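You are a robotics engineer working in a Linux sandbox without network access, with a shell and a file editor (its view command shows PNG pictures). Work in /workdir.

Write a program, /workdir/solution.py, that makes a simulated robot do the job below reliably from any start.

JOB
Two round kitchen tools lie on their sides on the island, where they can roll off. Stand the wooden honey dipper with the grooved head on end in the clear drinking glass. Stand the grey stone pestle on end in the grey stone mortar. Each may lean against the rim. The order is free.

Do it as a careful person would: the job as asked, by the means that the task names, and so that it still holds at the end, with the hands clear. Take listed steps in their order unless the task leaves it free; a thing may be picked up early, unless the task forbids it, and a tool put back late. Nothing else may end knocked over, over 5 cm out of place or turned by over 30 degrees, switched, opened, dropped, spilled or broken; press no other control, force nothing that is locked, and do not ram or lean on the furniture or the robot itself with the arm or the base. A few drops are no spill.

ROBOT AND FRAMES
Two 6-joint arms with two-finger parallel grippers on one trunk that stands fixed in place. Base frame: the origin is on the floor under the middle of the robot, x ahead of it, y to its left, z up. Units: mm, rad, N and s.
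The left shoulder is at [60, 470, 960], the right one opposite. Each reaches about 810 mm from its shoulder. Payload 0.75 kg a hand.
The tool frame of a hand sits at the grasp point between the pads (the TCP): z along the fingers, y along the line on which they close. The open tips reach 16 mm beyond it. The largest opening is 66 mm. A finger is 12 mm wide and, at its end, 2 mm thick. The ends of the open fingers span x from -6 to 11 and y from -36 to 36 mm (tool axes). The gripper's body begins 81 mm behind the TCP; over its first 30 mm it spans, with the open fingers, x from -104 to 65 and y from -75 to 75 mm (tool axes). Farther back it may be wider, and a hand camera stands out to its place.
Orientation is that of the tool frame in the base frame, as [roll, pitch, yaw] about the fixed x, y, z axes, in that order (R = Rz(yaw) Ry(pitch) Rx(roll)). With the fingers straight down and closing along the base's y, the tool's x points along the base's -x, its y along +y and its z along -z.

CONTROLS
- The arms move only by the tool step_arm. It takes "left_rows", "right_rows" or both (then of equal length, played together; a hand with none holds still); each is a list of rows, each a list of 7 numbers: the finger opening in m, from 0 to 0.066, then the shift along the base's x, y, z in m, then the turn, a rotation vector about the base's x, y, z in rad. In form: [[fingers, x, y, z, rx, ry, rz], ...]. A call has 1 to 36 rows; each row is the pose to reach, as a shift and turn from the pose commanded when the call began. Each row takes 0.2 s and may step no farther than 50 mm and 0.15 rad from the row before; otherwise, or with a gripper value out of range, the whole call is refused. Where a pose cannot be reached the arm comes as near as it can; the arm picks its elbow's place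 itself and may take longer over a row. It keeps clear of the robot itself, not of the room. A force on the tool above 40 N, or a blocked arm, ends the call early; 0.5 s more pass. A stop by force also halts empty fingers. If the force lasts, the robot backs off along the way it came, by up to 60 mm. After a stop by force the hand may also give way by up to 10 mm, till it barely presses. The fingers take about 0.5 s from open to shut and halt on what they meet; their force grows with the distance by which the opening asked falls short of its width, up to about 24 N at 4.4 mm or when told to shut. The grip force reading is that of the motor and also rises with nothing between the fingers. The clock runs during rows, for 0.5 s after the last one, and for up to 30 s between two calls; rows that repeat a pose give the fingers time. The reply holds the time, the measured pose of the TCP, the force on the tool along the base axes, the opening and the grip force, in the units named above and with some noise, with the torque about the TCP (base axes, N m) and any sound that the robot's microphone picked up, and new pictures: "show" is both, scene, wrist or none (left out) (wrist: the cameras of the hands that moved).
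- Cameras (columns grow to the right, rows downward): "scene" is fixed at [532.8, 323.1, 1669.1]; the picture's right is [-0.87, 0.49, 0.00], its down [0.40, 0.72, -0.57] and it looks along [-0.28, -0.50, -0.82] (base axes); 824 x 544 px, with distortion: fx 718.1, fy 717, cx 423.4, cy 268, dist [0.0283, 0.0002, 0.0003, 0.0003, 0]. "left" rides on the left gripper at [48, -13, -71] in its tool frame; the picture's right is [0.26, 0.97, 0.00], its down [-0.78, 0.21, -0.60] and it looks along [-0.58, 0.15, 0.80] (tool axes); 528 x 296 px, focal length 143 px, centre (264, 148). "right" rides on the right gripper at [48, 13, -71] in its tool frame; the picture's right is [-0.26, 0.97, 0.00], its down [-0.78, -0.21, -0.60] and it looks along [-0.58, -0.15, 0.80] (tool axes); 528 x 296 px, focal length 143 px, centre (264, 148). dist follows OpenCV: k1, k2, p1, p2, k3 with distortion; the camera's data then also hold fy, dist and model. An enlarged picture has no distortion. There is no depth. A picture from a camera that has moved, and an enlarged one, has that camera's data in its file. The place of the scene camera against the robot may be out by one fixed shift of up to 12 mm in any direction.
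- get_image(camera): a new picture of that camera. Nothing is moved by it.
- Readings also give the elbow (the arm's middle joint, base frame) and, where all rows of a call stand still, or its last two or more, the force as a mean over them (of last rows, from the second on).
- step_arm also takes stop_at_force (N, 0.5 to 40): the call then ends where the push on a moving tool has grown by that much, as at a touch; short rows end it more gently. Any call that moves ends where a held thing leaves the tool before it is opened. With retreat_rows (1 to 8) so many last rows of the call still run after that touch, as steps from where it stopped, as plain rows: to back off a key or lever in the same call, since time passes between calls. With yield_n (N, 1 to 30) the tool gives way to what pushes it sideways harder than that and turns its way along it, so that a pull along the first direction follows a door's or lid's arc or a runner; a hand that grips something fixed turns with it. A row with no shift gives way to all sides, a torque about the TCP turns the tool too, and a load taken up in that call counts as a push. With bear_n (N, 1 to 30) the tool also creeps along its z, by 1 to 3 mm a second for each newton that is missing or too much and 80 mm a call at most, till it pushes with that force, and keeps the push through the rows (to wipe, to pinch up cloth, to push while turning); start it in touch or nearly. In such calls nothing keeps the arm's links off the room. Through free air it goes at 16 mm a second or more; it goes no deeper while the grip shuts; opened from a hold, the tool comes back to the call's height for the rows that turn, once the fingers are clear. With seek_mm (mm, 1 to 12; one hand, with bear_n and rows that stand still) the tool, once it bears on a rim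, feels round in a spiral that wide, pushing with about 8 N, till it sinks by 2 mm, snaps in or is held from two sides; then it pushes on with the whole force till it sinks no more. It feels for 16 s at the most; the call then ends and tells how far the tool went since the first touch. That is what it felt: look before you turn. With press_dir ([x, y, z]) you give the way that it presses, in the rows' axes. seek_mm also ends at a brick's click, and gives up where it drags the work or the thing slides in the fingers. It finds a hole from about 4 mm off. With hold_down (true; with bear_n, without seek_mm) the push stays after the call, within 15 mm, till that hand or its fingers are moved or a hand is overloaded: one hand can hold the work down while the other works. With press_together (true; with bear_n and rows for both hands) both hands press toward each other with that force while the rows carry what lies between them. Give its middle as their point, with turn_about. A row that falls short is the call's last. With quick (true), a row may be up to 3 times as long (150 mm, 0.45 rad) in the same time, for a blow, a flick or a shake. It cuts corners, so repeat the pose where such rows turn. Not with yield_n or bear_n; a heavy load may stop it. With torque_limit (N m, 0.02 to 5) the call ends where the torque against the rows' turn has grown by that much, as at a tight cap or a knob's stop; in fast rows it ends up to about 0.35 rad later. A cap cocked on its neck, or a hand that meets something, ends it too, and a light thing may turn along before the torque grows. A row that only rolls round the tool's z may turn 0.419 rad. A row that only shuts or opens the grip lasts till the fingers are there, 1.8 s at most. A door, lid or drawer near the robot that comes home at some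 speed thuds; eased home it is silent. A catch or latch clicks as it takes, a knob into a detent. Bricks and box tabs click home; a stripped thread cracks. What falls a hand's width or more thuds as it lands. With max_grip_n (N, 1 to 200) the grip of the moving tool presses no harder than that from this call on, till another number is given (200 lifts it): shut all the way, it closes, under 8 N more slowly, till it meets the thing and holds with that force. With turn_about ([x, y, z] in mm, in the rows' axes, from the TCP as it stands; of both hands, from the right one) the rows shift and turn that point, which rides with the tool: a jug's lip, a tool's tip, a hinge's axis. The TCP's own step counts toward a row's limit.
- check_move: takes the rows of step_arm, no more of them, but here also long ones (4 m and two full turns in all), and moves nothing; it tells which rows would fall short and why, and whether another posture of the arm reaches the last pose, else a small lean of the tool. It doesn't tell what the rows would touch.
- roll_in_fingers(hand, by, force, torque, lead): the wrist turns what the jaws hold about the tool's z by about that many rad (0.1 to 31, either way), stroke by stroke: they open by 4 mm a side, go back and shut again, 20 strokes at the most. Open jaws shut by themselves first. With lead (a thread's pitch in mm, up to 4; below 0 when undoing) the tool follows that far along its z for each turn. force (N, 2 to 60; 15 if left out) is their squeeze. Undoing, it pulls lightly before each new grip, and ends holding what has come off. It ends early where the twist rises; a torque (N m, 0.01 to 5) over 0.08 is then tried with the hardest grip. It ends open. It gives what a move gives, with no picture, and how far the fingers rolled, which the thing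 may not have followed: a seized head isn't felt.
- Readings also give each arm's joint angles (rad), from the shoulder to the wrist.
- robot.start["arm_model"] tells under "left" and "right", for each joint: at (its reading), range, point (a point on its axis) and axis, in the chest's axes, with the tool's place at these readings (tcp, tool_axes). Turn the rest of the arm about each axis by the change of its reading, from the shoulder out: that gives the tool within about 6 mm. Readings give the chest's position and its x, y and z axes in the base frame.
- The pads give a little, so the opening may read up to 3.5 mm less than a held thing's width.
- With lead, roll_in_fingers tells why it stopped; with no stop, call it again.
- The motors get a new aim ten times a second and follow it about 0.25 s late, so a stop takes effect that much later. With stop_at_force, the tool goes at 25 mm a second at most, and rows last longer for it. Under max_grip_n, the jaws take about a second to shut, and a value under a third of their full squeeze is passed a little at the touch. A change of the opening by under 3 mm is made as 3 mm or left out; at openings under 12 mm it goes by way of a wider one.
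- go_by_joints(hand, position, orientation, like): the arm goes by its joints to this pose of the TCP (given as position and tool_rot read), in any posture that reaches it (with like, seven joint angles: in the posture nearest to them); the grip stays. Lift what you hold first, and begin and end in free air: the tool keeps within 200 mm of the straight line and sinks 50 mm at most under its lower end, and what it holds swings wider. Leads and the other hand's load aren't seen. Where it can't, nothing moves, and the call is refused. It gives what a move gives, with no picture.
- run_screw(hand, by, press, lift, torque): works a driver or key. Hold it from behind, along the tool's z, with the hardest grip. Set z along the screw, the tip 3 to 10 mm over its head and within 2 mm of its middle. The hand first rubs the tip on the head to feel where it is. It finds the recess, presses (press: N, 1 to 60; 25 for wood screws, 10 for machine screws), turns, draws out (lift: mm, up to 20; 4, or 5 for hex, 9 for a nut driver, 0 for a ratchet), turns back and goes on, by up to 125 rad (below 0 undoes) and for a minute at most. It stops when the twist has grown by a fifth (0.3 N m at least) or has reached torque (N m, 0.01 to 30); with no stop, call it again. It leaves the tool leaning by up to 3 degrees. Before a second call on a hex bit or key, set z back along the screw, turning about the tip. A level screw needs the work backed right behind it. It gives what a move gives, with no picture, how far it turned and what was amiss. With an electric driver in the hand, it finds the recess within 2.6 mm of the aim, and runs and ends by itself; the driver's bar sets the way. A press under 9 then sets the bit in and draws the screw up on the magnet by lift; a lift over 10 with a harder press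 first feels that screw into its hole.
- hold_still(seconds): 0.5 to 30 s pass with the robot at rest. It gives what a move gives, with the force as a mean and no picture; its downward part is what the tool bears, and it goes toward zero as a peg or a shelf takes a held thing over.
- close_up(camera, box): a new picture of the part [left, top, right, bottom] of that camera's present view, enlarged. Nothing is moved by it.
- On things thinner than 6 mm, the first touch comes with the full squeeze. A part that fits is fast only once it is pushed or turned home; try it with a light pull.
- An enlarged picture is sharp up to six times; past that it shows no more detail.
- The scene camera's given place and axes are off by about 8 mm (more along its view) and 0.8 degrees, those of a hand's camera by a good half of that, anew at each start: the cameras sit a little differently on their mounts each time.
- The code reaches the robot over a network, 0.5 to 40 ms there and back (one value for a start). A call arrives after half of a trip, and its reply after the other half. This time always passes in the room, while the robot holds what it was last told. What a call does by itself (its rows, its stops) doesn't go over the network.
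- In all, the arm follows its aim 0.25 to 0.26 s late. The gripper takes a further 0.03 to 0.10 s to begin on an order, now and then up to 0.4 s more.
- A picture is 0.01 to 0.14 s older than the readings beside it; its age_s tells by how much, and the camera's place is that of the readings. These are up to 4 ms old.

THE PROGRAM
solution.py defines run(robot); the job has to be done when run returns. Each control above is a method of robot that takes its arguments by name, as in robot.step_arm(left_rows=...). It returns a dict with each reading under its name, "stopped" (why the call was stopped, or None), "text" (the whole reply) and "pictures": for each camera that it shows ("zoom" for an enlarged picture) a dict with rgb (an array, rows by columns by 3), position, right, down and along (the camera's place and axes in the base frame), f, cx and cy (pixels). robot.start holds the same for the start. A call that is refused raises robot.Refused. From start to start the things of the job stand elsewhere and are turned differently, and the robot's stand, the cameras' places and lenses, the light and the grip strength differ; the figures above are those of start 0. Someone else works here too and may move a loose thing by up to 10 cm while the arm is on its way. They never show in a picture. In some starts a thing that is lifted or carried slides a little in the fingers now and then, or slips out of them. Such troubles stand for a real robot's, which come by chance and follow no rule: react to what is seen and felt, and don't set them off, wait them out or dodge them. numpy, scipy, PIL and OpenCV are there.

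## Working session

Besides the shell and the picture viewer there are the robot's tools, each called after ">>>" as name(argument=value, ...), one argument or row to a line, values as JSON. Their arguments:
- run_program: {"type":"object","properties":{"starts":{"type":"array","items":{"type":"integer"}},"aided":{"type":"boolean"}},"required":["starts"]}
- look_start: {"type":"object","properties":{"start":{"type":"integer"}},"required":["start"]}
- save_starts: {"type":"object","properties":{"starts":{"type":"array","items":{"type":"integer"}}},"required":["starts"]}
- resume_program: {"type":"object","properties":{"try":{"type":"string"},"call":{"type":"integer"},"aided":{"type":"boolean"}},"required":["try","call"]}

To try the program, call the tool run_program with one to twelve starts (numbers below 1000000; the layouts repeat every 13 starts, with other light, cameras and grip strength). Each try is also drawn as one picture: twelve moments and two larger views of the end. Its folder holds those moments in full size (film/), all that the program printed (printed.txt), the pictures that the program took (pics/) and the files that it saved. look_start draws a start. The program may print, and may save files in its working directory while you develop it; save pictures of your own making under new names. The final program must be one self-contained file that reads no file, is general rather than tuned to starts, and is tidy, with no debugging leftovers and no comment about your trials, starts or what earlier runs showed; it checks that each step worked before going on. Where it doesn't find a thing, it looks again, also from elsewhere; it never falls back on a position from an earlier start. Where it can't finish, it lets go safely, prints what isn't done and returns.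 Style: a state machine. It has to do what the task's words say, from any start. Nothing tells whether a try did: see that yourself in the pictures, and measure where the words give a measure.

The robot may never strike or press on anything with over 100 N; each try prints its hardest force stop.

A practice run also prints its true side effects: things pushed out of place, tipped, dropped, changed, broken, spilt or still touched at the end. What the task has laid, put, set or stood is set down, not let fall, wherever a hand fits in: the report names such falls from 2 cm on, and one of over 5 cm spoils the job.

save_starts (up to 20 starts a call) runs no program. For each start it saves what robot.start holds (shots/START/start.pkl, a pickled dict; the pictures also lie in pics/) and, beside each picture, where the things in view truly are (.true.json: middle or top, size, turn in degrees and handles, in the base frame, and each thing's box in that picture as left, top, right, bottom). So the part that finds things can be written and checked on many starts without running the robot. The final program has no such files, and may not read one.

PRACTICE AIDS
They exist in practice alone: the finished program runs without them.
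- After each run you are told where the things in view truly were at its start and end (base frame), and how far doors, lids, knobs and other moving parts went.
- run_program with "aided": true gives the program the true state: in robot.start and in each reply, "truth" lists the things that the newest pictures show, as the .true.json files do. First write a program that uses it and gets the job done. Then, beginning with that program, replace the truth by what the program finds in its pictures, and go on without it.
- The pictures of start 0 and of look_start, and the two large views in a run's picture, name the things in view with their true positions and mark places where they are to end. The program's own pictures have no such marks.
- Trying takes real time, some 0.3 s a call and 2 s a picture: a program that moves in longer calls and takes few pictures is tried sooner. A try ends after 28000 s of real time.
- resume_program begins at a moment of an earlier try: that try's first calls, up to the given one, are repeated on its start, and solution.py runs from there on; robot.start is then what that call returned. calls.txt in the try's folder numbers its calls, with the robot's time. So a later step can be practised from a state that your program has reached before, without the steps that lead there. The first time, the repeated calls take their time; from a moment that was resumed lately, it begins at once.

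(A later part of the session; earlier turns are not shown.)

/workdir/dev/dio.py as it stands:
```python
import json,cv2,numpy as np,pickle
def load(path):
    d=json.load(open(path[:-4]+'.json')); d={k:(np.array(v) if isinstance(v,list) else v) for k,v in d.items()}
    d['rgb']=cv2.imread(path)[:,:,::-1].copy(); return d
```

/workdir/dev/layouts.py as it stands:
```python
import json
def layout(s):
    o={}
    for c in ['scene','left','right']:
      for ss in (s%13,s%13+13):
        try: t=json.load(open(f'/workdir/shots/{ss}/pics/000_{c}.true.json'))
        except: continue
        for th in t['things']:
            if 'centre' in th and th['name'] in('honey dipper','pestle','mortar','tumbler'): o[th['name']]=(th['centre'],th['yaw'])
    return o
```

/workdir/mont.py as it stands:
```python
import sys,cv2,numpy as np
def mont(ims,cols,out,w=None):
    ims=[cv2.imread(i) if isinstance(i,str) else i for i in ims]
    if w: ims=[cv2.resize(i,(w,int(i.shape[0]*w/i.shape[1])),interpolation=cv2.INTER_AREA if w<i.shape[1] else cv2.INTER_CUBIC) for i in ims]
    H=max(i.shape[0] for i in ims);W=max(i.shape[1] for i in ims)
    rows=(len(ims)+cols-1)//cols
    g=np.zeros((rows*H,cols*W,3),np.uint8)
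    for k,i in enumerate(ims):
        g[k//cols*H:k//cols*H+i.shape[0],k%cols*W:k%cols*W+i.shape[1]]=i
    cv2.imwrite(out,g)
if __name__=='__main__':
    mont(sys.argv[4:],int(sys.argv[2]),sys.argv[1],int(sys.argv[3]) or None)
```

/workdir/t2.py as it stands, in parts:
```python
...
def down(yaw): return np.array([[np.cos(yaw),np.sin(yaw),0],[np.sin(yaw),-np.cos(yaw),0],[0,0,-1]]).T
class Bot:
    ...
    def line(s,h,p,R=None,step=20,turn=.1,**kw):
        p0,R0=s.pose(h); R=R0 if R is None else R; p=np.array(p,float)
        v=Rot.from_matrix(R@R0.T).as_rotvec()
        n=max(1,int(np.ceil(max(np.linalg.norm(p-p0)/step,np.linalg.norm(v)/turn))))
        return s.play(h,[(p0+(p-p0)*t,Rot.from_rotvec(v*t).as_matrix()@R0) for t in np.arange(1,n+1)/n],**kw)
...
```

View /workdir/pics/a.png

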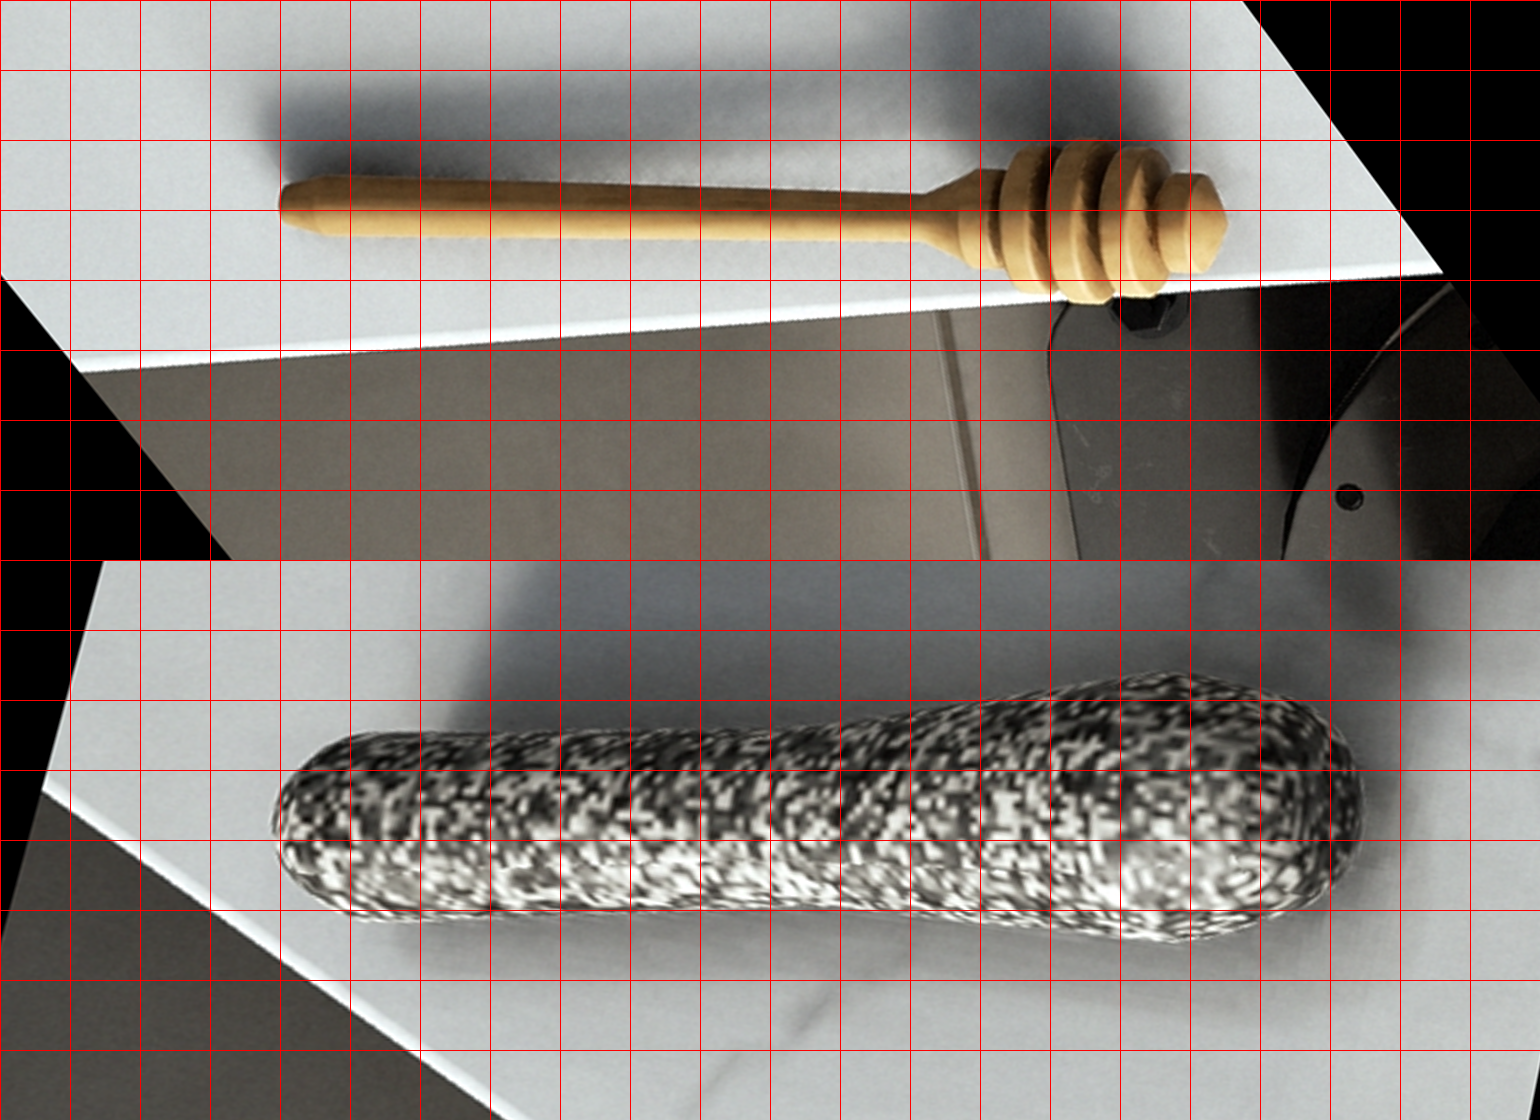

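View /workdir/pics/b.png

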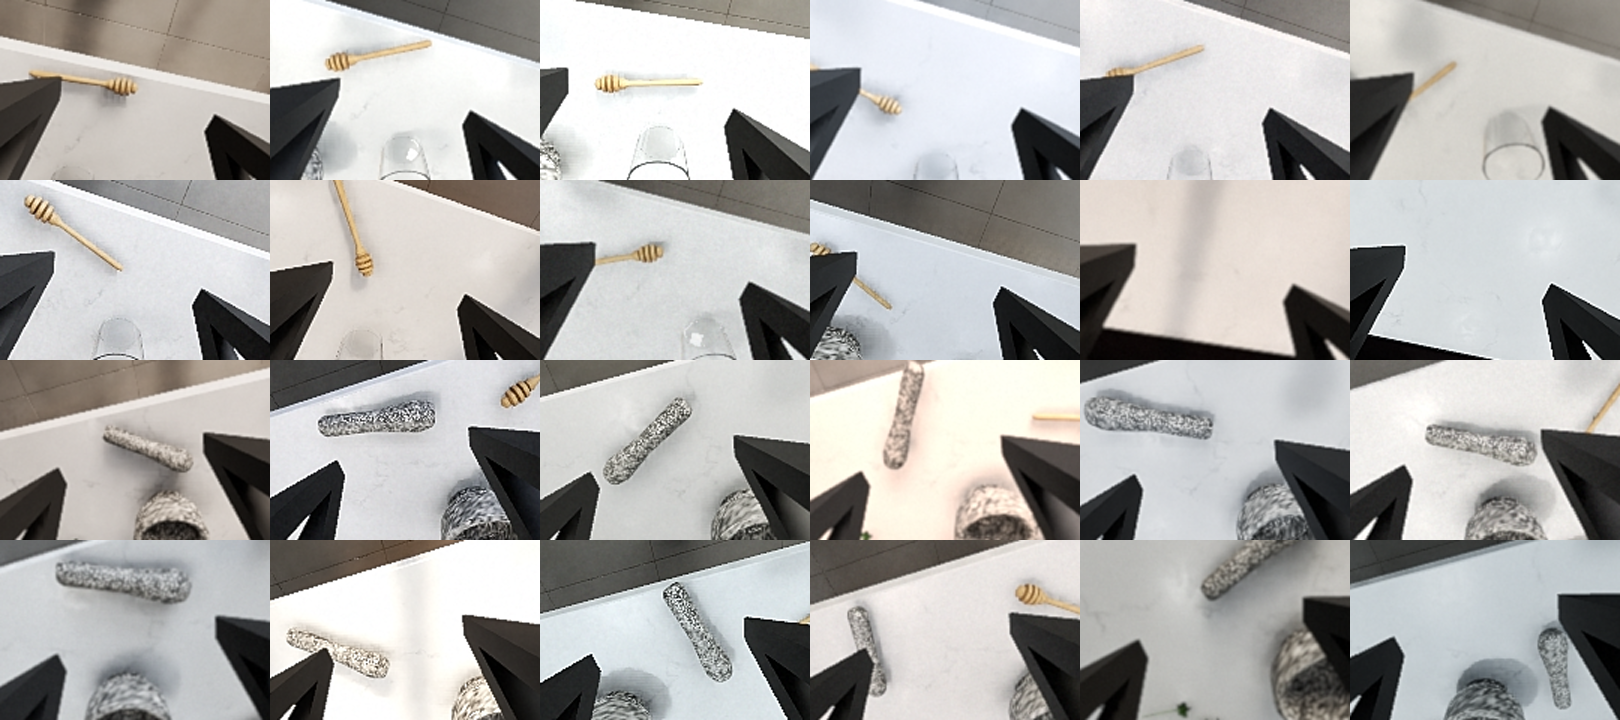

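>>> save_starts(
  starts=[20,21,22,23,24,25,26,27,28,29,30,31,32,33,34,35,36,37,38,39],
)

```text
shots/20: start.pkl, pics/000_scene.true.json, pics/000_right.true.json, pics/000_left.true.json
shots/21: start.pkl, pics/000_scene.true.json, pics/000_right.true.json, pics/000_left.true.json
shots/22: start.pkl, pics/000_scene.true.json, pics/000_right.true.json, pics/000_left.true.json
shots/23: start.pkl, pics/000_scene.true.json, pics/000_right.true.json, pics/000_left.true.json
shots/24: start.pkl, pics/000_scene.true.json, pics/000_right.true.json, pics/000_left.true.json
shots/25: start.pkl, pics/000_scene.true.json, pics/000_right.true.json, pics/000_left.true.json
shots/26: start.pkl, pics/000_scene.true.json, pics/000_right.true.json, pics/000_left.true.json
shots/27: start.pkl, pics/000_scene.true.json, pics/000_right.true.json, pics/000_left.true.json
shots/28: start.pkl, pics/000_scene.true.json, pics/000_right.true.json, pics/000_left.true.json
shots/29: start.pkl, pics/000_scene.true.json, pics/000_right.true.json, pics/000_left.true.json
shots/30: start.pkl, pics/000_scene.true.json, pics/000_right.true.json, pics/000_left.true.json
shots/31: start.pkl, pics/000_scene.true.json, pics/000_right.true.json, pics/000_left.true.json
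shots/32: start.pkl, pics/000_scene.true.json, pics/000_right.true.json, pics/000_left.true.json
shots/33: start.pkl, pics/000_scene.true.json, pics/000_right.true.json, pics/000_left.true.json
shots/34: start.pkl, pics/000_scene.true.json, pics/000_right.true.json, pics/000_left.true.json
shots/35: start.pkl, pics/000_scene.true.json, pics/000_right.true.json, pics/000_left.true.json
shots/36: start.pkl, pics/000_scene.true.json, pics/000_right.true.json, pics/000_left.true.json
shots/37: start.pkl, pics/000_scene.true.json, pics/000_right.true.json, pics/000_left.true.json
shots/38: start.pkl, pics/000_scene.true.json, pics/000_right.true.json, pics/000_left.true.json
shots/39: start.pkl, pics/000_scene.true.json, pics/000_right.true.json, pics/000_left.true.json
```

>>> save_starts(
  starts=[40,41,42,43,44,45,46,47,48,49,50,51,52,53,54,55,56,57,58,59],
)

```text
shots/40: start.pkl, pics/000_scene.true.json, pics/000_right.true.json, pics/000_left.true.json
shots/41: start.pkl, pics/000_scene.true.json, pics/000_right.true.json, pics/000_left.true.json
shots/42: start.pkl, pics/000_scene.true.json, pics/000_right.true.json, pics/000_left.true.json
shots/43: start.pkl, pics/000_scene.true.json, pics/000_right.true.json, pics/000_left.true.json
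shots/44: start.pkl, pics/000_scene.true.json, pics/000_right.true.json, pics/000_left.true.json
shots/45: start.pkl, pics/000_scene.true.json, pics/000_right.true.json, pics/000_left.true.json
shots/46: start.pkl, pics/000_scene.true.json, pics/000_right.true.json, pics/000_left.true.json
shots/47: start.pkl, pics/000_scene.true.json, pics/000_right.true.json, pics/000_left.true.json
shots/48: start.pkl, pics/000_scene.true.json, pics/000_right.true.json, pics/000_left.true.json
shots/49: start.pkl, pics/000_scene.true.json, pics/000_right.true.json, pics/000_left.true.json
shots/50: start.pkl, pics/000_scene.true.json, pics/000_right.true.json, pics/000_left.true.json
shots/51: start.pkl, pics/000_scene.true.json, pics/000_right.true.json, pics/000_left.true.json
shots/52: start.pkl, pics/000_scene.true.json, pics/000_right.true.json, pics/000_left.true.json
shots/53: start.pkl, pics/000_scene.true.json, pics/000_right.true.json, pics/000_left.true.json
shots/54: start.pkl, pics/000_scene.true.json, pics/000_right.true.json, pics/000_left.true.json
shots/55: start.pkl, pics/000_scene.true.json, pics/000_right.true.json, pics/000_left.true.json
shots/56: start.pkl, pics/000_scene.true.json, pics/000_right.true.json, pics/000_left.true.json
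shots/57: start.pkl, pics/000_scene.true.json, pics/000_right.true.json, pics/000_left.true.json
shots/58: start.pkl, pics/000_scene.true.json, pics/000_right.true.json, pics/000_left.true.json
shots/59: start.pkl, pics/000_scene.true.json, pics/000_right.true.json, pics/000_left.true.json
```

```bash
cd /workdir
cat > t4.py <<'E'
import sys; sys.path.insert(0,'dev')
from dio import *
from mont import mont
# finger outline in hand cameras: enlarge two starts
ims=[]
for f in ['shots/11/pics/000_left.png','runs/004_start2/pics/050_left.png']:
    im=cv2.imread(f)[70:270,130:430]; im=(255*(im/255.)**.6).astype(np.uint8); im=cv2.resize(im,None,fx=3,fy=3,interpolation=cv2.INTER_CUBIC)
    for k in range(0,900,60): cv2.line(im,(k,0),(k,600),(0,0,255),1)
    for k in range(0,600,60): cv2.line(im,(0,k),(900,k),(0,0,255),1)
    ims.append(im)
mont(ims,2,'pics/a.png')
E
python3 t4.py
```

```text
(no output)
```

View /workdir/pics/a.png

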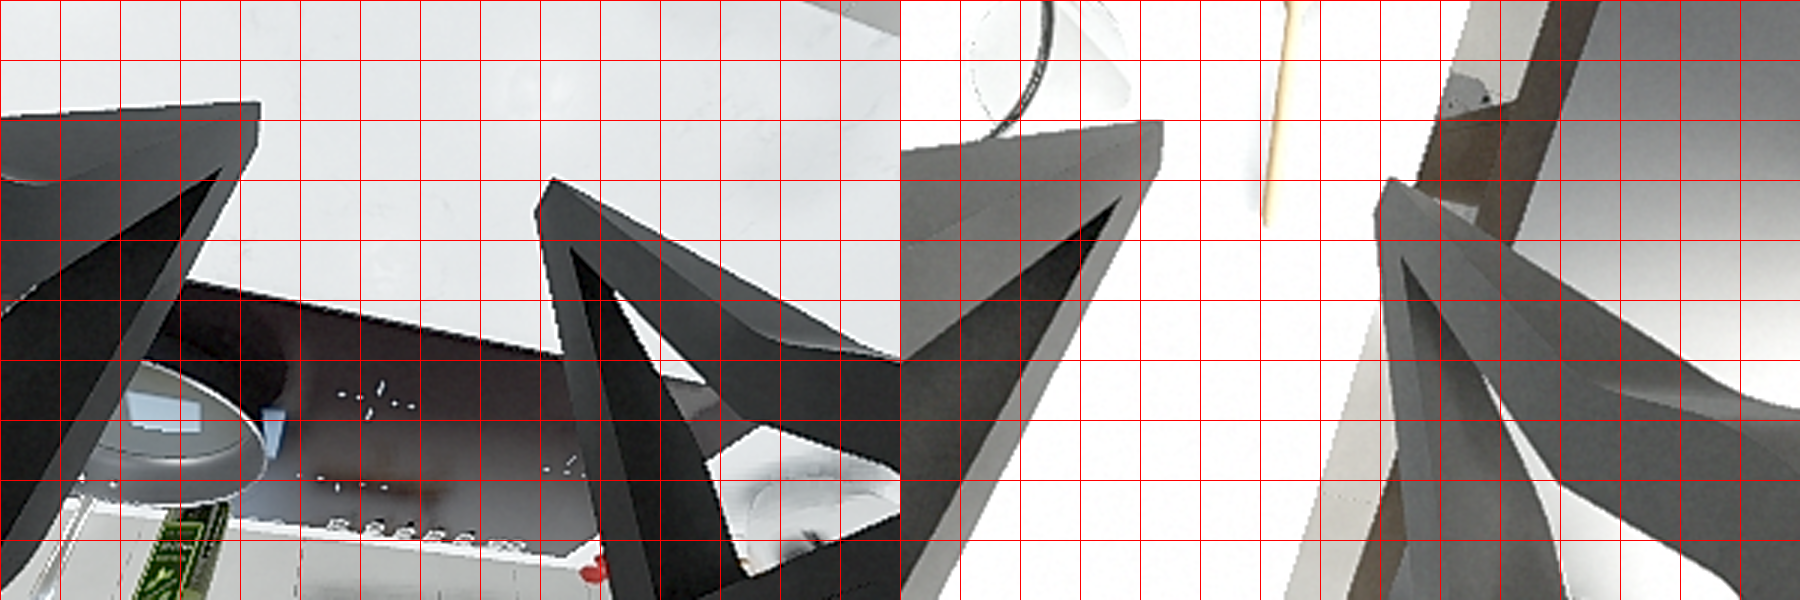

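```bash
cd /workdir; mkdir -p src; cat > src/p0_head.py <<'E'
"""Stand the honey dipper in the glass and the pestle in the mortar, each head down.

Lengths are in mm and angles in rad; places are in the base frame unless said otherwise.
"""
from dataclasses import dataclass, field, replace
from functools import cached_property
from itertools import product

import cv2
import numpy as np
from scipy.spatial.transform import Rotation

TABLE = 900.0
UP = np.array([0.0, 0.0, 1.0])


@dataclass(frozen=True)
class Pot:
    """A round vessel; heights are over the island's top."""
    name: str
    radius: float
    bore: float
    height: float
    floor: float
    clear: bool


@dataclass(frozen=True)
class Rod:
    """A round tool; its profile lists (distance from the head's tip, radius)."""
    name: str
    pot: Pot
    length: float
    profile: tuple
    wooden: bool
    grips: tuple
    lean: float

    def radius(self, s):
        return np.interp(s, *zip(*self.profile))

    @property
    def head(self):
        return max(self.profile, key=lambda ball: ball[1])


GLASS = Pot("glass", radius=39.5, bore=36.0, height=92.0, floor=11.0, clear=True)
MORTAR = Pot("mortar", radius=64.5, bore=51.0, height=90.0, floor=24.0, clear=False)
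DIPPER = Rod("honey dipper", GLASS, 140.0, wooden=True, grips=(112.0, 122.0), lean=0.31,
             profile=((6.5, 6.5), (13.4, 10.3), (20.5, 11.7), (28.2, 10.2), (37.0, 6.5),
                      (44.5, 3.3), (136.0, 4.2)))
PESTLE = Rod("pestle", MORTAR, 151.0, wooden=False, grips=(105.0, 118.0), lean=0.38,
             profile=((17.5, 18.3), (24.0, 19.2), (78.0, 12.6), (139.0, 13.2)))
RODS = (PESTLE, DIPPER)


# ---------------------------------------------------------------- geometry

def unit(v):
    return v / np.linalg.norm(v, axis=-1, keepdims=True)


def dot(a, b):
    return np.sum(a * b, axis=-1, keepdims=True)


def vec(*parts):
    return np.stack(np.broadcast_arrays(*parts), axis=-1).astype(float)


def level(yaw):
    return vec(np.cos(yaw), np.sin(yaw), 0.0)


def bearing(v):
    return np.arctan2(v[..., 1], v[..., 0])


def wrap(angle):
    return (angle + np.pi) % (2 * np.pi) - np.pi


def about(axis, angle):
    """Rotation matrices about the x (0), y (1) or z (2) axis."""
    i, j = (axis + 1) % 3, (axis + 2) % 3
    m = np.zeros(np.shape(angle) + (3, 3))
    m[..., axis, axis] = 1.0
    m[..., i, i] = m[..., j, j] = np.cos(angle)
    m[..., j, i] = np.sin(angle)
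    m[..., i, j] = -np.sin(angle)
    return m


def turned(rotvec):
    return Rotation.from_rotvec(rotvec).as_matrix()


def turn_between(start, end):
    return Rotation.from_matrix(end @ start.T).as_rotvec()


def apply(rot, v):
    return np.einsum("...ij,...j->...i", rot, v)


@dataclass
class Line:
    """Where a rod is: the tip of its head, and the direction from there to the handle's end."""
    tip: np.ndarray
    axis: np.ndarray

    def at(self, s):
        return self.tip + np.multiply.outer(s, self.axis)


def lying(rod, x, y, yaw, rise=0.0, pitch=0.0):
    """A rod resting on its head and its handle's end, middle at x, y, head toward yaw."""
    (s0, r0), (s1, r1) = rod.head, rod.profile[-1]
    slope = (r1 - r0) / (s1 - s0)
    axis = unit(vec(-np.cos(yaw), -np.sin(yaw), slope + pitch))
    middle = vec(x, y, TABLE + r0 + slope * (rod.length / 2 - s0) + rise)
    return Line(middle - axis * rod.length / 2, axis)


E
cat > src/p2_vision.py <<'E'
# ---------------------------------------------------------------- vision

MAP_STEP = 2.0
MAP_X = np.arange(170.0, 800.0, MAP_STEP)
MAP_Y = np.arange(-640.0, 600.0, MAP_STEP)
ISLAND_FROM = 240.0
SEEN = 0.55


def blur(image, sigma):
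    return cv2.GaussianBlur(image, (0, 0), max(sigma, 0.3))


def ramp(value, low, high):
    return np.clip((value - low) / (high - low), 0.0, 1.0)


def disc(diameter):
    size = int(diameter) | 1
    return cv2.getStructuringElement(cv2.MORPH_ELLIPSE, (size, size))


class View:
    """One picture with its camera, which truly sits `shift` away from its given place."""

    def __init__(self, picture, shift=0.0):
        self.rgb = np.asarray(picture["rgb"], np.float32)
        self.eye = np.asarray(picture["position"], float) + shift
        self.axes = np.array([picture[k] for k in ("right", "down", "along")], float)
        self.focal = np.array([picture["f"], picture.get("fy", picture["f"])], float)
        self.centre = np.array([picture["cx"], picture["cy"]], float) - 0.5
        self.bulge = picture.get("dist", [0.0])[0]
        self.size = np.array(self.rgb.shape[1::-1])

    def project(self, points):
        local = (points - self.eye) @ self.axes.T
        flat = local[..., :2] / np.maximum(local[..., 2:], 1.0)
        if self.bulge:
            flat = flat * (1 + self.bulge * dot(flat, flat))
        return flat * self.focal + self.centre

    def shows(self, points):
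        pixels = self.project(points)
        return ((pixels > 1) & (pixels < self.size - 2)).all(axis=-1)

    def scale(self, point):
        """Pixels per mm at a point."""
        return self.focal[0] / max((point - self.eye) @ self.axes[2], 40.0)

    def sample(self, image, points, outside=np.nan):
        pixels = np.clip(self.project(points), -9, 9999).astype(np.float32)
        return cv2.remap(image, pixels, None, cv2.INTER_LINEAR, borderValue=(outside,) * 4)

    def from_above(self, image, height):
        """The image laid on the map grid, at a height over the island."""
        return self.sample(image, vec(MAP_X[:, None], MAP_Y, TABLE + height), outside=0.0)

    @cached_property
    def balanced(self):
        """Colours relative to the white of the island's top."""
        pixels = self.rgb[::3, ::3].reshape(-1, 3)
        pale = pixels.min(axis=1)
        return self.rgb / np.maximum(np.median(pixels[pale >= np.percentile(pale, 82)], axis=0), 1)

    @cached_property
    def light(self):
        return self.balanced.mean(axis=2)

    @cached_property
    def colourful(self):
        smooth = blur(self.balanced, 0.8)
        return np.ptp(smooth, axis=2) / (smooth.max(axis=2) + smooth.min(axis=2) + 0.25)

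    @cached_property
    def wood(self):
        r, g, b = cv2.split(blur(self.balanced, 0.5))
        hue = (g - b) / np.maximum(r - b, 0.01)
        return (np.sqrt(ramp((r - b) / (r + b + 0.25), 0.02, 0.36))
                * ramp(hue, 0.15, 0.35) * ramp(hue, 1.3, 1.0))

    def speckle(self, scale):
        """Grey texture as fine as the pestle's, running in all directions."""
        fine = max(0.55, 0.25 * scale)
        image = blur(np.log(self.light + 0.12), fine)
        image = image - blur(image, 3 * fine)
        gx, gy = np.gradient(image)
        xx, xy, yy = (blur(m, max(1.2, 0.7 * scale)) for m in (gx * gx, gx * gy, gy * gy))
        least = (xx + yy) / 2 - np.sqrt(((xx - yy) / 2) ** 2 + xy ** 2)
        energy = np.sqrt(np.maximum(least, 0)) * fine
        grain = np.percentile(energy[self.light > 0.6], 25)
        full = max(np.percentile(energy, 97), 6 * grain, 0.006)
        return ramp(energy, 1.5 * grain, 0.7 * full) * ramp(self.colourful, 0.22, 0.12)

    def dark_lines(self, scale):
        """Lines as thin as the glass's rim, darker than both their sides."""
        around = cv2.morphologyEx(blur(self.light, 0.5), cv2.MORPH_CLOSE, disc(max(5, 6 * scale)))
        return np.sqrt(ramp((around - blur(self.light, 0.5)) / (around + 0.1), 0.03, 0.5))


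def optimise(quality, spread, bands, pull=0.004, crowd=160, rounds=22):
    """Differential evolution around zero, from wide to narrow bands.

    quality(offsets, band) gives rows of outline contrasts (NaN where unseen). Returns the best
    offsets and the share of their outline that the picture bears out."""
    rng = np.random.default_rng(0)
    spread = np.asarray(spread, float)

    def merit(z, band):
        contrast = quality(z * spread, band)
        seen = np.isfinite(contrast).sum(axis=1) + 0.15 * contrast.shape[1]
        return np.nansum(np.tanh(2 * contrast), axis=1) / seen - pull * (z * z).sum(axis=1)

    z = rng.normal(size=(12 * crowd, len(spread)))
    z[0] = 0.0
    z = z[np.argsort(-merit(z, bands[0]))[:crowd]]
    for band in bands:
        z[crowd // 2:] += rng.normal(size=z[crowd // 2:].shape) * 0.08
        merits = merit(z, band)
        for _ in range(rounds):
            leaders = z[np.argsort(-merits)[rng.integers(crowd // 6, size=crowd)]]
            trial = z + 0.5 * (leaders - z) + 0.7 * (rng.permutation(z) - rng.permutation(z))
            gained = merit(trial, band)
            better = gained > merits
            z[better], merits[better] = trial[better], gained[better]
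        order = np.argsort(-merits)
        z = z[order]
    best = z[:1] * spread
    contrast = quality(best, bands[-2])[0]
    return best[0], np.sum(contrast > 0.15) / (np.isfinite(contrast).sum() + 0.08 * len(contrast))


class Contrast:
    """Reads how much more of a feature lies just inside an outline than just outside."""

    def __init__(self, view, feature, near):
        self.view, self.feature, self.scale, self.blurred = view, feature, view.scale(near), {}

    def read(self, points, band):
        if band not in self.blurred:
            self.blurred[band] = blur(self.feature, 0.5 * band * self.scale)
        return self.view.sample(self.blurred[band], points)

    def across(self, points, normals, band, room=np.inf):
        step = max(band, 0.8 / self.scale)
        return (self.read(points - normals * np.minimum(step, room), band)
                - self.read(points + normals * step, band))


def rod_outline(rod, line, eye):
    """Points of the rods' silhouettes, their outward normals, and the radius at each."""
    first, last = rod.profile[0][0], rod.profile[-1][0]
    along = np.concatenate([np.linspace(first, last, 22), np.linspace(first + 3, 40, 6)])
    cap = np.linspace(-1.25, 1.25, 10)
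    s = np.concatenate([along, along, np.full(10, first), np.full(10, last)])
    angle = np.concatenate([np.full(28, np.pi / 2), np.full(28, -np.pi / 2), cap + np.pi, cap])
    centres = line.tip[:, None] + s[:, None] * line.axis[:, None]
    sight = unit(centres - eye)
    side = unit(np.cross(line.axis[:, None], sight))
    normals = np.cos(angle)[:, None] * np.cross(sight, side) + np.sin(angle)[:, None] * side
    radii = rod.radius(s)[:, None]
    return centres + radii * normals, normals, radii


def fit_rod(view, rod, place, spread, hidden=None, widest=6.0):
    """Fits place(*offsets), a Line, to the rod's outline; hidden(points) masks what is covered."""
    near = place(*np.zeros(len(spread))).at(rod.length * 0.6)
    feature = view.wood if rod.wooden else view.speckle(view.scale(near))
    contrast = Contrast(view, feature, near)

    def quality(offsets, band):
        points, normals, radii = rod_outline(rod, place(*offsets.T), view.eye)
        values = contrast.across(points, normals, band, radii)
        return values if hidden is None else np.where(hidden(points), np.nan, values)

    bands = (widest, 2.0, 0.8) if rod.wooden else (widest, 3.0, 1.5)
    offsets, support = optimise(quality, spread, bands)
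    return place(*offsets), support


def fit_lying(view, rod, line, spread, hidden=None):
    """Refines a lying rod; spread is for its place, yaw, height and pitch."""
    (x, y, _), yaw = line.at(rod.length / 2), bearing(-line.axis)
    return fit_rod(view, rod, lambda dx, dy, dyaw, rise, pitch:
                   lying(rod, x + dx, y + dy, yaw + dyaw, rise, pitch),
                   (spread[0], *spread), hidden)


def fit_pot(view, pot, place, spread, hidden=None):
    """Refines the middle of a pot's rim: a dark line for the glass, a far edge for the mortar."""
    middle = vec(place[0], place[1], TABLE + pot.height)
    arc = np.pi if pot.clear else 1.85
    normals = level(bearing(middle - view.eye) + np.linspace(-arc, arc, 72, endpoint=False))
    feature = view.dark_lines(view.scale(middle)) if pot.clear else ramp(view.light, 1.0, 0.3)
    contrast = Contrast(view, feature, middle)

    def quality(offsets, band):
        radius = pot.radius - (1.2 if pot.clear else 0.0) + offsets[:, 2, None, None]
        points = (middle + offsets * [1, 1, 0])[:, None] + radius * normals
        if pot.clear:
            sides = (contrast.read(points + normals * side * (2 * band + 3), band) for side in (-1, 1))
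            values = (contrast.read(points, band) - sum(sides) / 2) * max(1.0, band / 1.5)
        else:
            values = contrast.across(points, normals, band)
        return values if hidden is None else np.where(hidden(points), np.nan, values)

    offsets, support = optimise(quality, (spread, spread, 1.0), (5.0, 2.0, 1.0), crowd=90)
    return middle + offsets * [1, 1, 0], support


def peaks(score, count):
    """The map places of the highest separate peaks, with their cells."""
    score = np.where(MAP_X[:, None] > ISLAND_FROM, score, -1.0).astype(np.float32)
    found = []
    for _ in range(count):
        i, j = np.unravel_index(score.argmax(), score.shape)
        found.append((MAP_X[i], MAP_Y[j], (i, j)))
        cv2.circle(score, (int(j), int(i)), int(60 / MAP_STEP), -1.0, -1)
    return found


def match(image, mask):
    return cv2.filter2D(image, -1, (mask / mask.sum()).astype(np.float32))


def template_grid():
    steps = np.arange(-100, 101, MAP_STEP)
    return np.meshgrid(steps, steps, indexing="ij")


def stone_map(view, height):
    light = view.from_above(view.light, height)
    white = blur(cv2.dilate(blur(light, 2.0), np.ones((61, 61))), 15.0)
    shade = light / (white + 0.05)
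    return (ramp(shade, 0.9, 0.55) * ramp(view.from_above(view.colourful, height), 0.2, 0.1),
            ramp(shade, 0.55, 0.8) * ramp(light, 0.4, 0.6))


def guess_rods(view, rod, count=3):
    """Likely places of a lying rod anywhere in the picture, best first."""
    height = rod.head[1] * 0.8
    stone, marble = stone_map(view, height)
    feature = view.from_above(view.wood, height) if rod.wooden else stone
    gx, gy = template_grid()
    yaws = np.linspace(-np.pi, np.pi, 48, endpoint=False)
    scores = []
    for yaw in yaws:
        s = rod.length / 2 - gx * np.cos(yaw) - gy * np.sin(yaw)
        core = np.clip(s, rod.profile[0][0], rod.profile[-1][0])
        side = gy * np.cos(yaw) - gx * np.sin(yaw)
        gap = np.hypot(s - core, side) - rod.radius(core)
        border = (gap > 4) & (gap < 16)
        halves = np.minimum(match(feature, (gap < 0) & (s < 50)), match(feature, (gap < 0) & (s > 50)))
        flanks = np.maximum(match(feature, border & (side > 0)), match(feature, border & (side < 0)))
        scores.append(halves - 0.35 * flanks - 0.5 * match(feature, border) + 0.3 * match(marble, border))
    best = np.argmax(scores, axis=0)
    return [lying(rod, x, y, yaws[best[cell]]) for x, y, cell in peaks(np.max(scores, axis=0), count)]


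def guess_pots(view, pot, count=3):
    """Likely places of a pot anywhere in the picture, best first."""
    stone, marble = stone_map(view, pot.height)
    gap = np.hypot(*template_grid()) - pot.radius
    if pot.clear:
        lines = view.from_above(view.dark_lines(view.scale(vec(450, 0, TABLE))), pot.height)
        score = (match(lines, abs(gap + 1) < 1.6) - 0.7 * match(lines, abs(abs(gap) - 9) < 4)
                 + 0.3 * match(marble, gap < -5))
    else:
        light = view.from_above(view.light, pot.height)
        rough = ramp(blur(abs(light - blur(light, 2.0)), 2.0) / (blur(light, 2.0) + 0.1), 0.01, 0.06)
        score = match(stone * rough, gap < 0) - 0.6 * match(stone * rough, abs(gap - 12) < 8)
    return [vec(x, y, TABLE + pot.height) for x, y, _ in peaks(score, count)]


E
cat > t5.py <<'E'
import sys,time; sys.path.insert(0,'dev')
from dio import *; from layouts import layout
exec(open('src/p0_head.py').read()+open('src/p2_vision.py').read())
for s in range(60):
    d=pickle.load(open(f'shots/{s}/start.pkl','rb')); v=View(d['pictures']['scene']); o=layout(s); t=time.time(); out=[]
    for rod in RODS:
        g=guess_rods(v,rod); e=[np.linalg.norm((l.at(rod.length/2)-o[rod.name][0])[:2]) for l in g]; k=int(np.argmin(e))
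        dy=np.degrees(wrap(bearing(-g[k].axis)-np.radians(o[rod.name][1])))
        if k or e[k]>30 or abs(dy)>12: out.append(f'{rod.name} k{k} e{e[k]:.0f} dy{dy:.0f}')
    for pot,n in((GLASS,'tumbler'),(MORTAR,'mortar')):
        g=guess_pots(v,pot); e=[np.linalg.norm((l-o[n][0])[:2]) for l in g]; k=int(np.argmin(e))
        if k or e[k]>30: out.append(f'{n} k{k} e{e[k]:.0f}')
    if out or s==0: print(s,out,round(time.time()-t,1))
E
python3 t5.py
```

```text
0 ['pestle k1 e34 dy-177'] 5.2
3 ['pestle k0 e47 dy2'] 4.8
10 ['pestle k0 e19 dy-173'] 5.0
12 ['pestle k0 e31 dy2', 'honey dipper k0 e31 dy-2'] 5.0
17 ['pestle k0 e25 dy-172', 'honey dipper k0 e33 dy-3'] 4.9
21 ['pestle k0 e25 dy176'] 5.1
23 ['pestle k0 e21 dy179'] 5.3
26 ['pestle k0 e5 dy-170'] 5.2
27 ['pestle k0 e32 dy8'] 5.1
30 ['pestle k0 e17 dy-180'] 5.3
31 ['pestle k0 e41 dy-176', 'honey dipper k0 e43 dy2', 'tumbler k0 e40', 'mortar k2 e21'] 5.2
32 ['pestle k1 e8 dy13'] 5.1
34 ['pestle k0 e3 dy176'] 5.2
36 ['pestle k0 e9 dy179'] 5.1
39 ['pestle k0 e27 dy-162', 'honey dipper k0 e32 dy3', 'tumbler k0 e31'] 5.2
40 ['pestle k1 e8 dy-180'] 5.1
43 ['pestle k1 e37 dy-165'] 5.1
44 ['pestle k1 e9 dy-176'] 5.0
48 ['pestle k0 e46 dy0'] 5.0
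49 ['pestle k0 e15 dy179'] 5.1
51 ['pestle k0 e7 dy-170'] 5.0
52 ['pestle k0 e15 dy-170'] 5.2
54 ['mortar k0 e32'] 5.1
```

```bash
cd /workdir; ls; wc -l src/* dev/*; cat src/p0_head.py
```

```text
dev
mont.py
pics
runs
shots
solution.py
src
start0
t1.py
t2.py
t3.py
t4.py
t5.py
  124 src/p0_head.py
  273 src/p2_vision.py
    4 dev/dio.py
   24 dev/e1.py
   41 dev/e2.py
   37 dev/e3.py
   74 dev/kin.py
   10 dev/layouts.py
   63 dev/plan.py
  650 total
"""Stand the honey dipper in the glass and the pestle in the mortar, each head down.

Lengths are in mm and angles in rad; places are in the base frame unless said otherwise.
"""
from dataclasses import dataclass, field, replace
from functools import cached_property
from itertools import product

import cv2
import numpy as np
from scipy.spatial.transform import Rotation

TABLE = 900.0
UP = np.array([0.0, 0.0, 1.0])


@dataclass(frozen=True)
class Pot:
    """A round vessel; heights are over the island's top."""
    name: str
    radius: float
    bore: float
    height: float
    floor: float
    clear: bool


@dataclass(frozen=True)
class Rod:
    """A round tool; its profile lists (distance from the head's tip, radius)."""
    name: str
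    pot: Pot
    length: float
    profile: tuple
    wooden: bool
    grips: tuple
    lean: float

    def radius(self, s):
        return np.interp(s, *zip(*self.profile))

    @property
    def head(self):
        return max(self.profile, key=lambda ball: ball[1])


GLASS = Pot("glass", radius=39.5, bore=36.0, height=92.0, floor=11.0, clear=True)
MORTAR = Pot("mortar", radius=64.5, bore=51.0, height=90.0, floor=24.0, clear=False)
DIPPER = Rod("honey dipper", GLASS, 140.0, wooden=True, grips=(112.0, 122.0), lean=0.31,
             profile=((6.5, 6.5), (13.4, 10.3), (20.5, 11.7), (28.2, 10.2), (37.0, 6.5),
                      (44.5, 3.3), (136.0, 4.2)))
PESTLE = Rod("pestle", MORTAR, 151.0, wooden=False, grips=(105.0, 118.0), lean=0.38,
             profile=((17.5, 18.3), (24.0, 19.2), (78.0, 12.6), (139.0, 13.2)))
RODS = (PESTLE, DIPPER)


# ---------------------------------------------------------------- geometry

def unit(v):
    return v / np.linalg.norm(v, axis=-1, keepdims=True)


def dot(a, b):
    return np.sum(a * b, axis=-1, keepdims=True)


def vec(*parts):
    return np.stack(np.broadcast_arrays(*parts), axis=-1).astype(float)


def level(yaw):
    return vec(np.cos(yaw), np.sin(yaw), 0.0)


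def bearing(v):
    return np.arctan2(v[..., 1], v[..., 0])


def wrap(angle):
    return (angle + np.pi) % (2 * np.pi) - np.pi


def about(axis, angle):
    """Rotation matrices about the x (0), y (1) or z (2) axis."""
    i, j = (axis + 1) % 3, (axis + 2) % 3
    m = np.zeros(np.shape(angle) + (3, 3))
    m[..., axis, axis] = 1.0
    m[..., i, i] = m[..., j, j] = np.cos(angle)
    m[..., j, i] = np.sin(angle)
    m[..., i, j] = -np.sin(angle)
    return m


def turned(rotvec):
    return Rotation.from_rotvec(rotvec).as_matrix()


def turn_between(start, end):
    return Rotation.from_matrix(end @ start.T).as_rotvec()


def apply(rot, v):
    return np.einsum("...ij,...j->...i", rot, v)


@dataclass
class Line:
    """Where a rod is: the tip of its head, and the direction from there to the handle's end."""
    tip: np.ndarray
    axis: np.ndarray

    def at(self, s):
        return self.tip + np.multiply.outer(s, self.axis)


def lying(rod, x, y, yaw, rise=0.0, pitch=0.0):
    """A rod resting on its head and its handle's end, middle at x, y, head toward yaw."""
    (s0, r0), (s1, r1) = rod.head, rod.profile[-1]
    slope = (r1 - r0) / (s1 - s0)
    axis = unit(vec(-np.cos(yaw), -np.sin(yaw), slope + pitch))
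    middle = vec(x, y, TABLE + r0 + slope * (rod.length / 2 - s0) + rise)
    return Line(middle - axis * rod.length / 2, axis)
```

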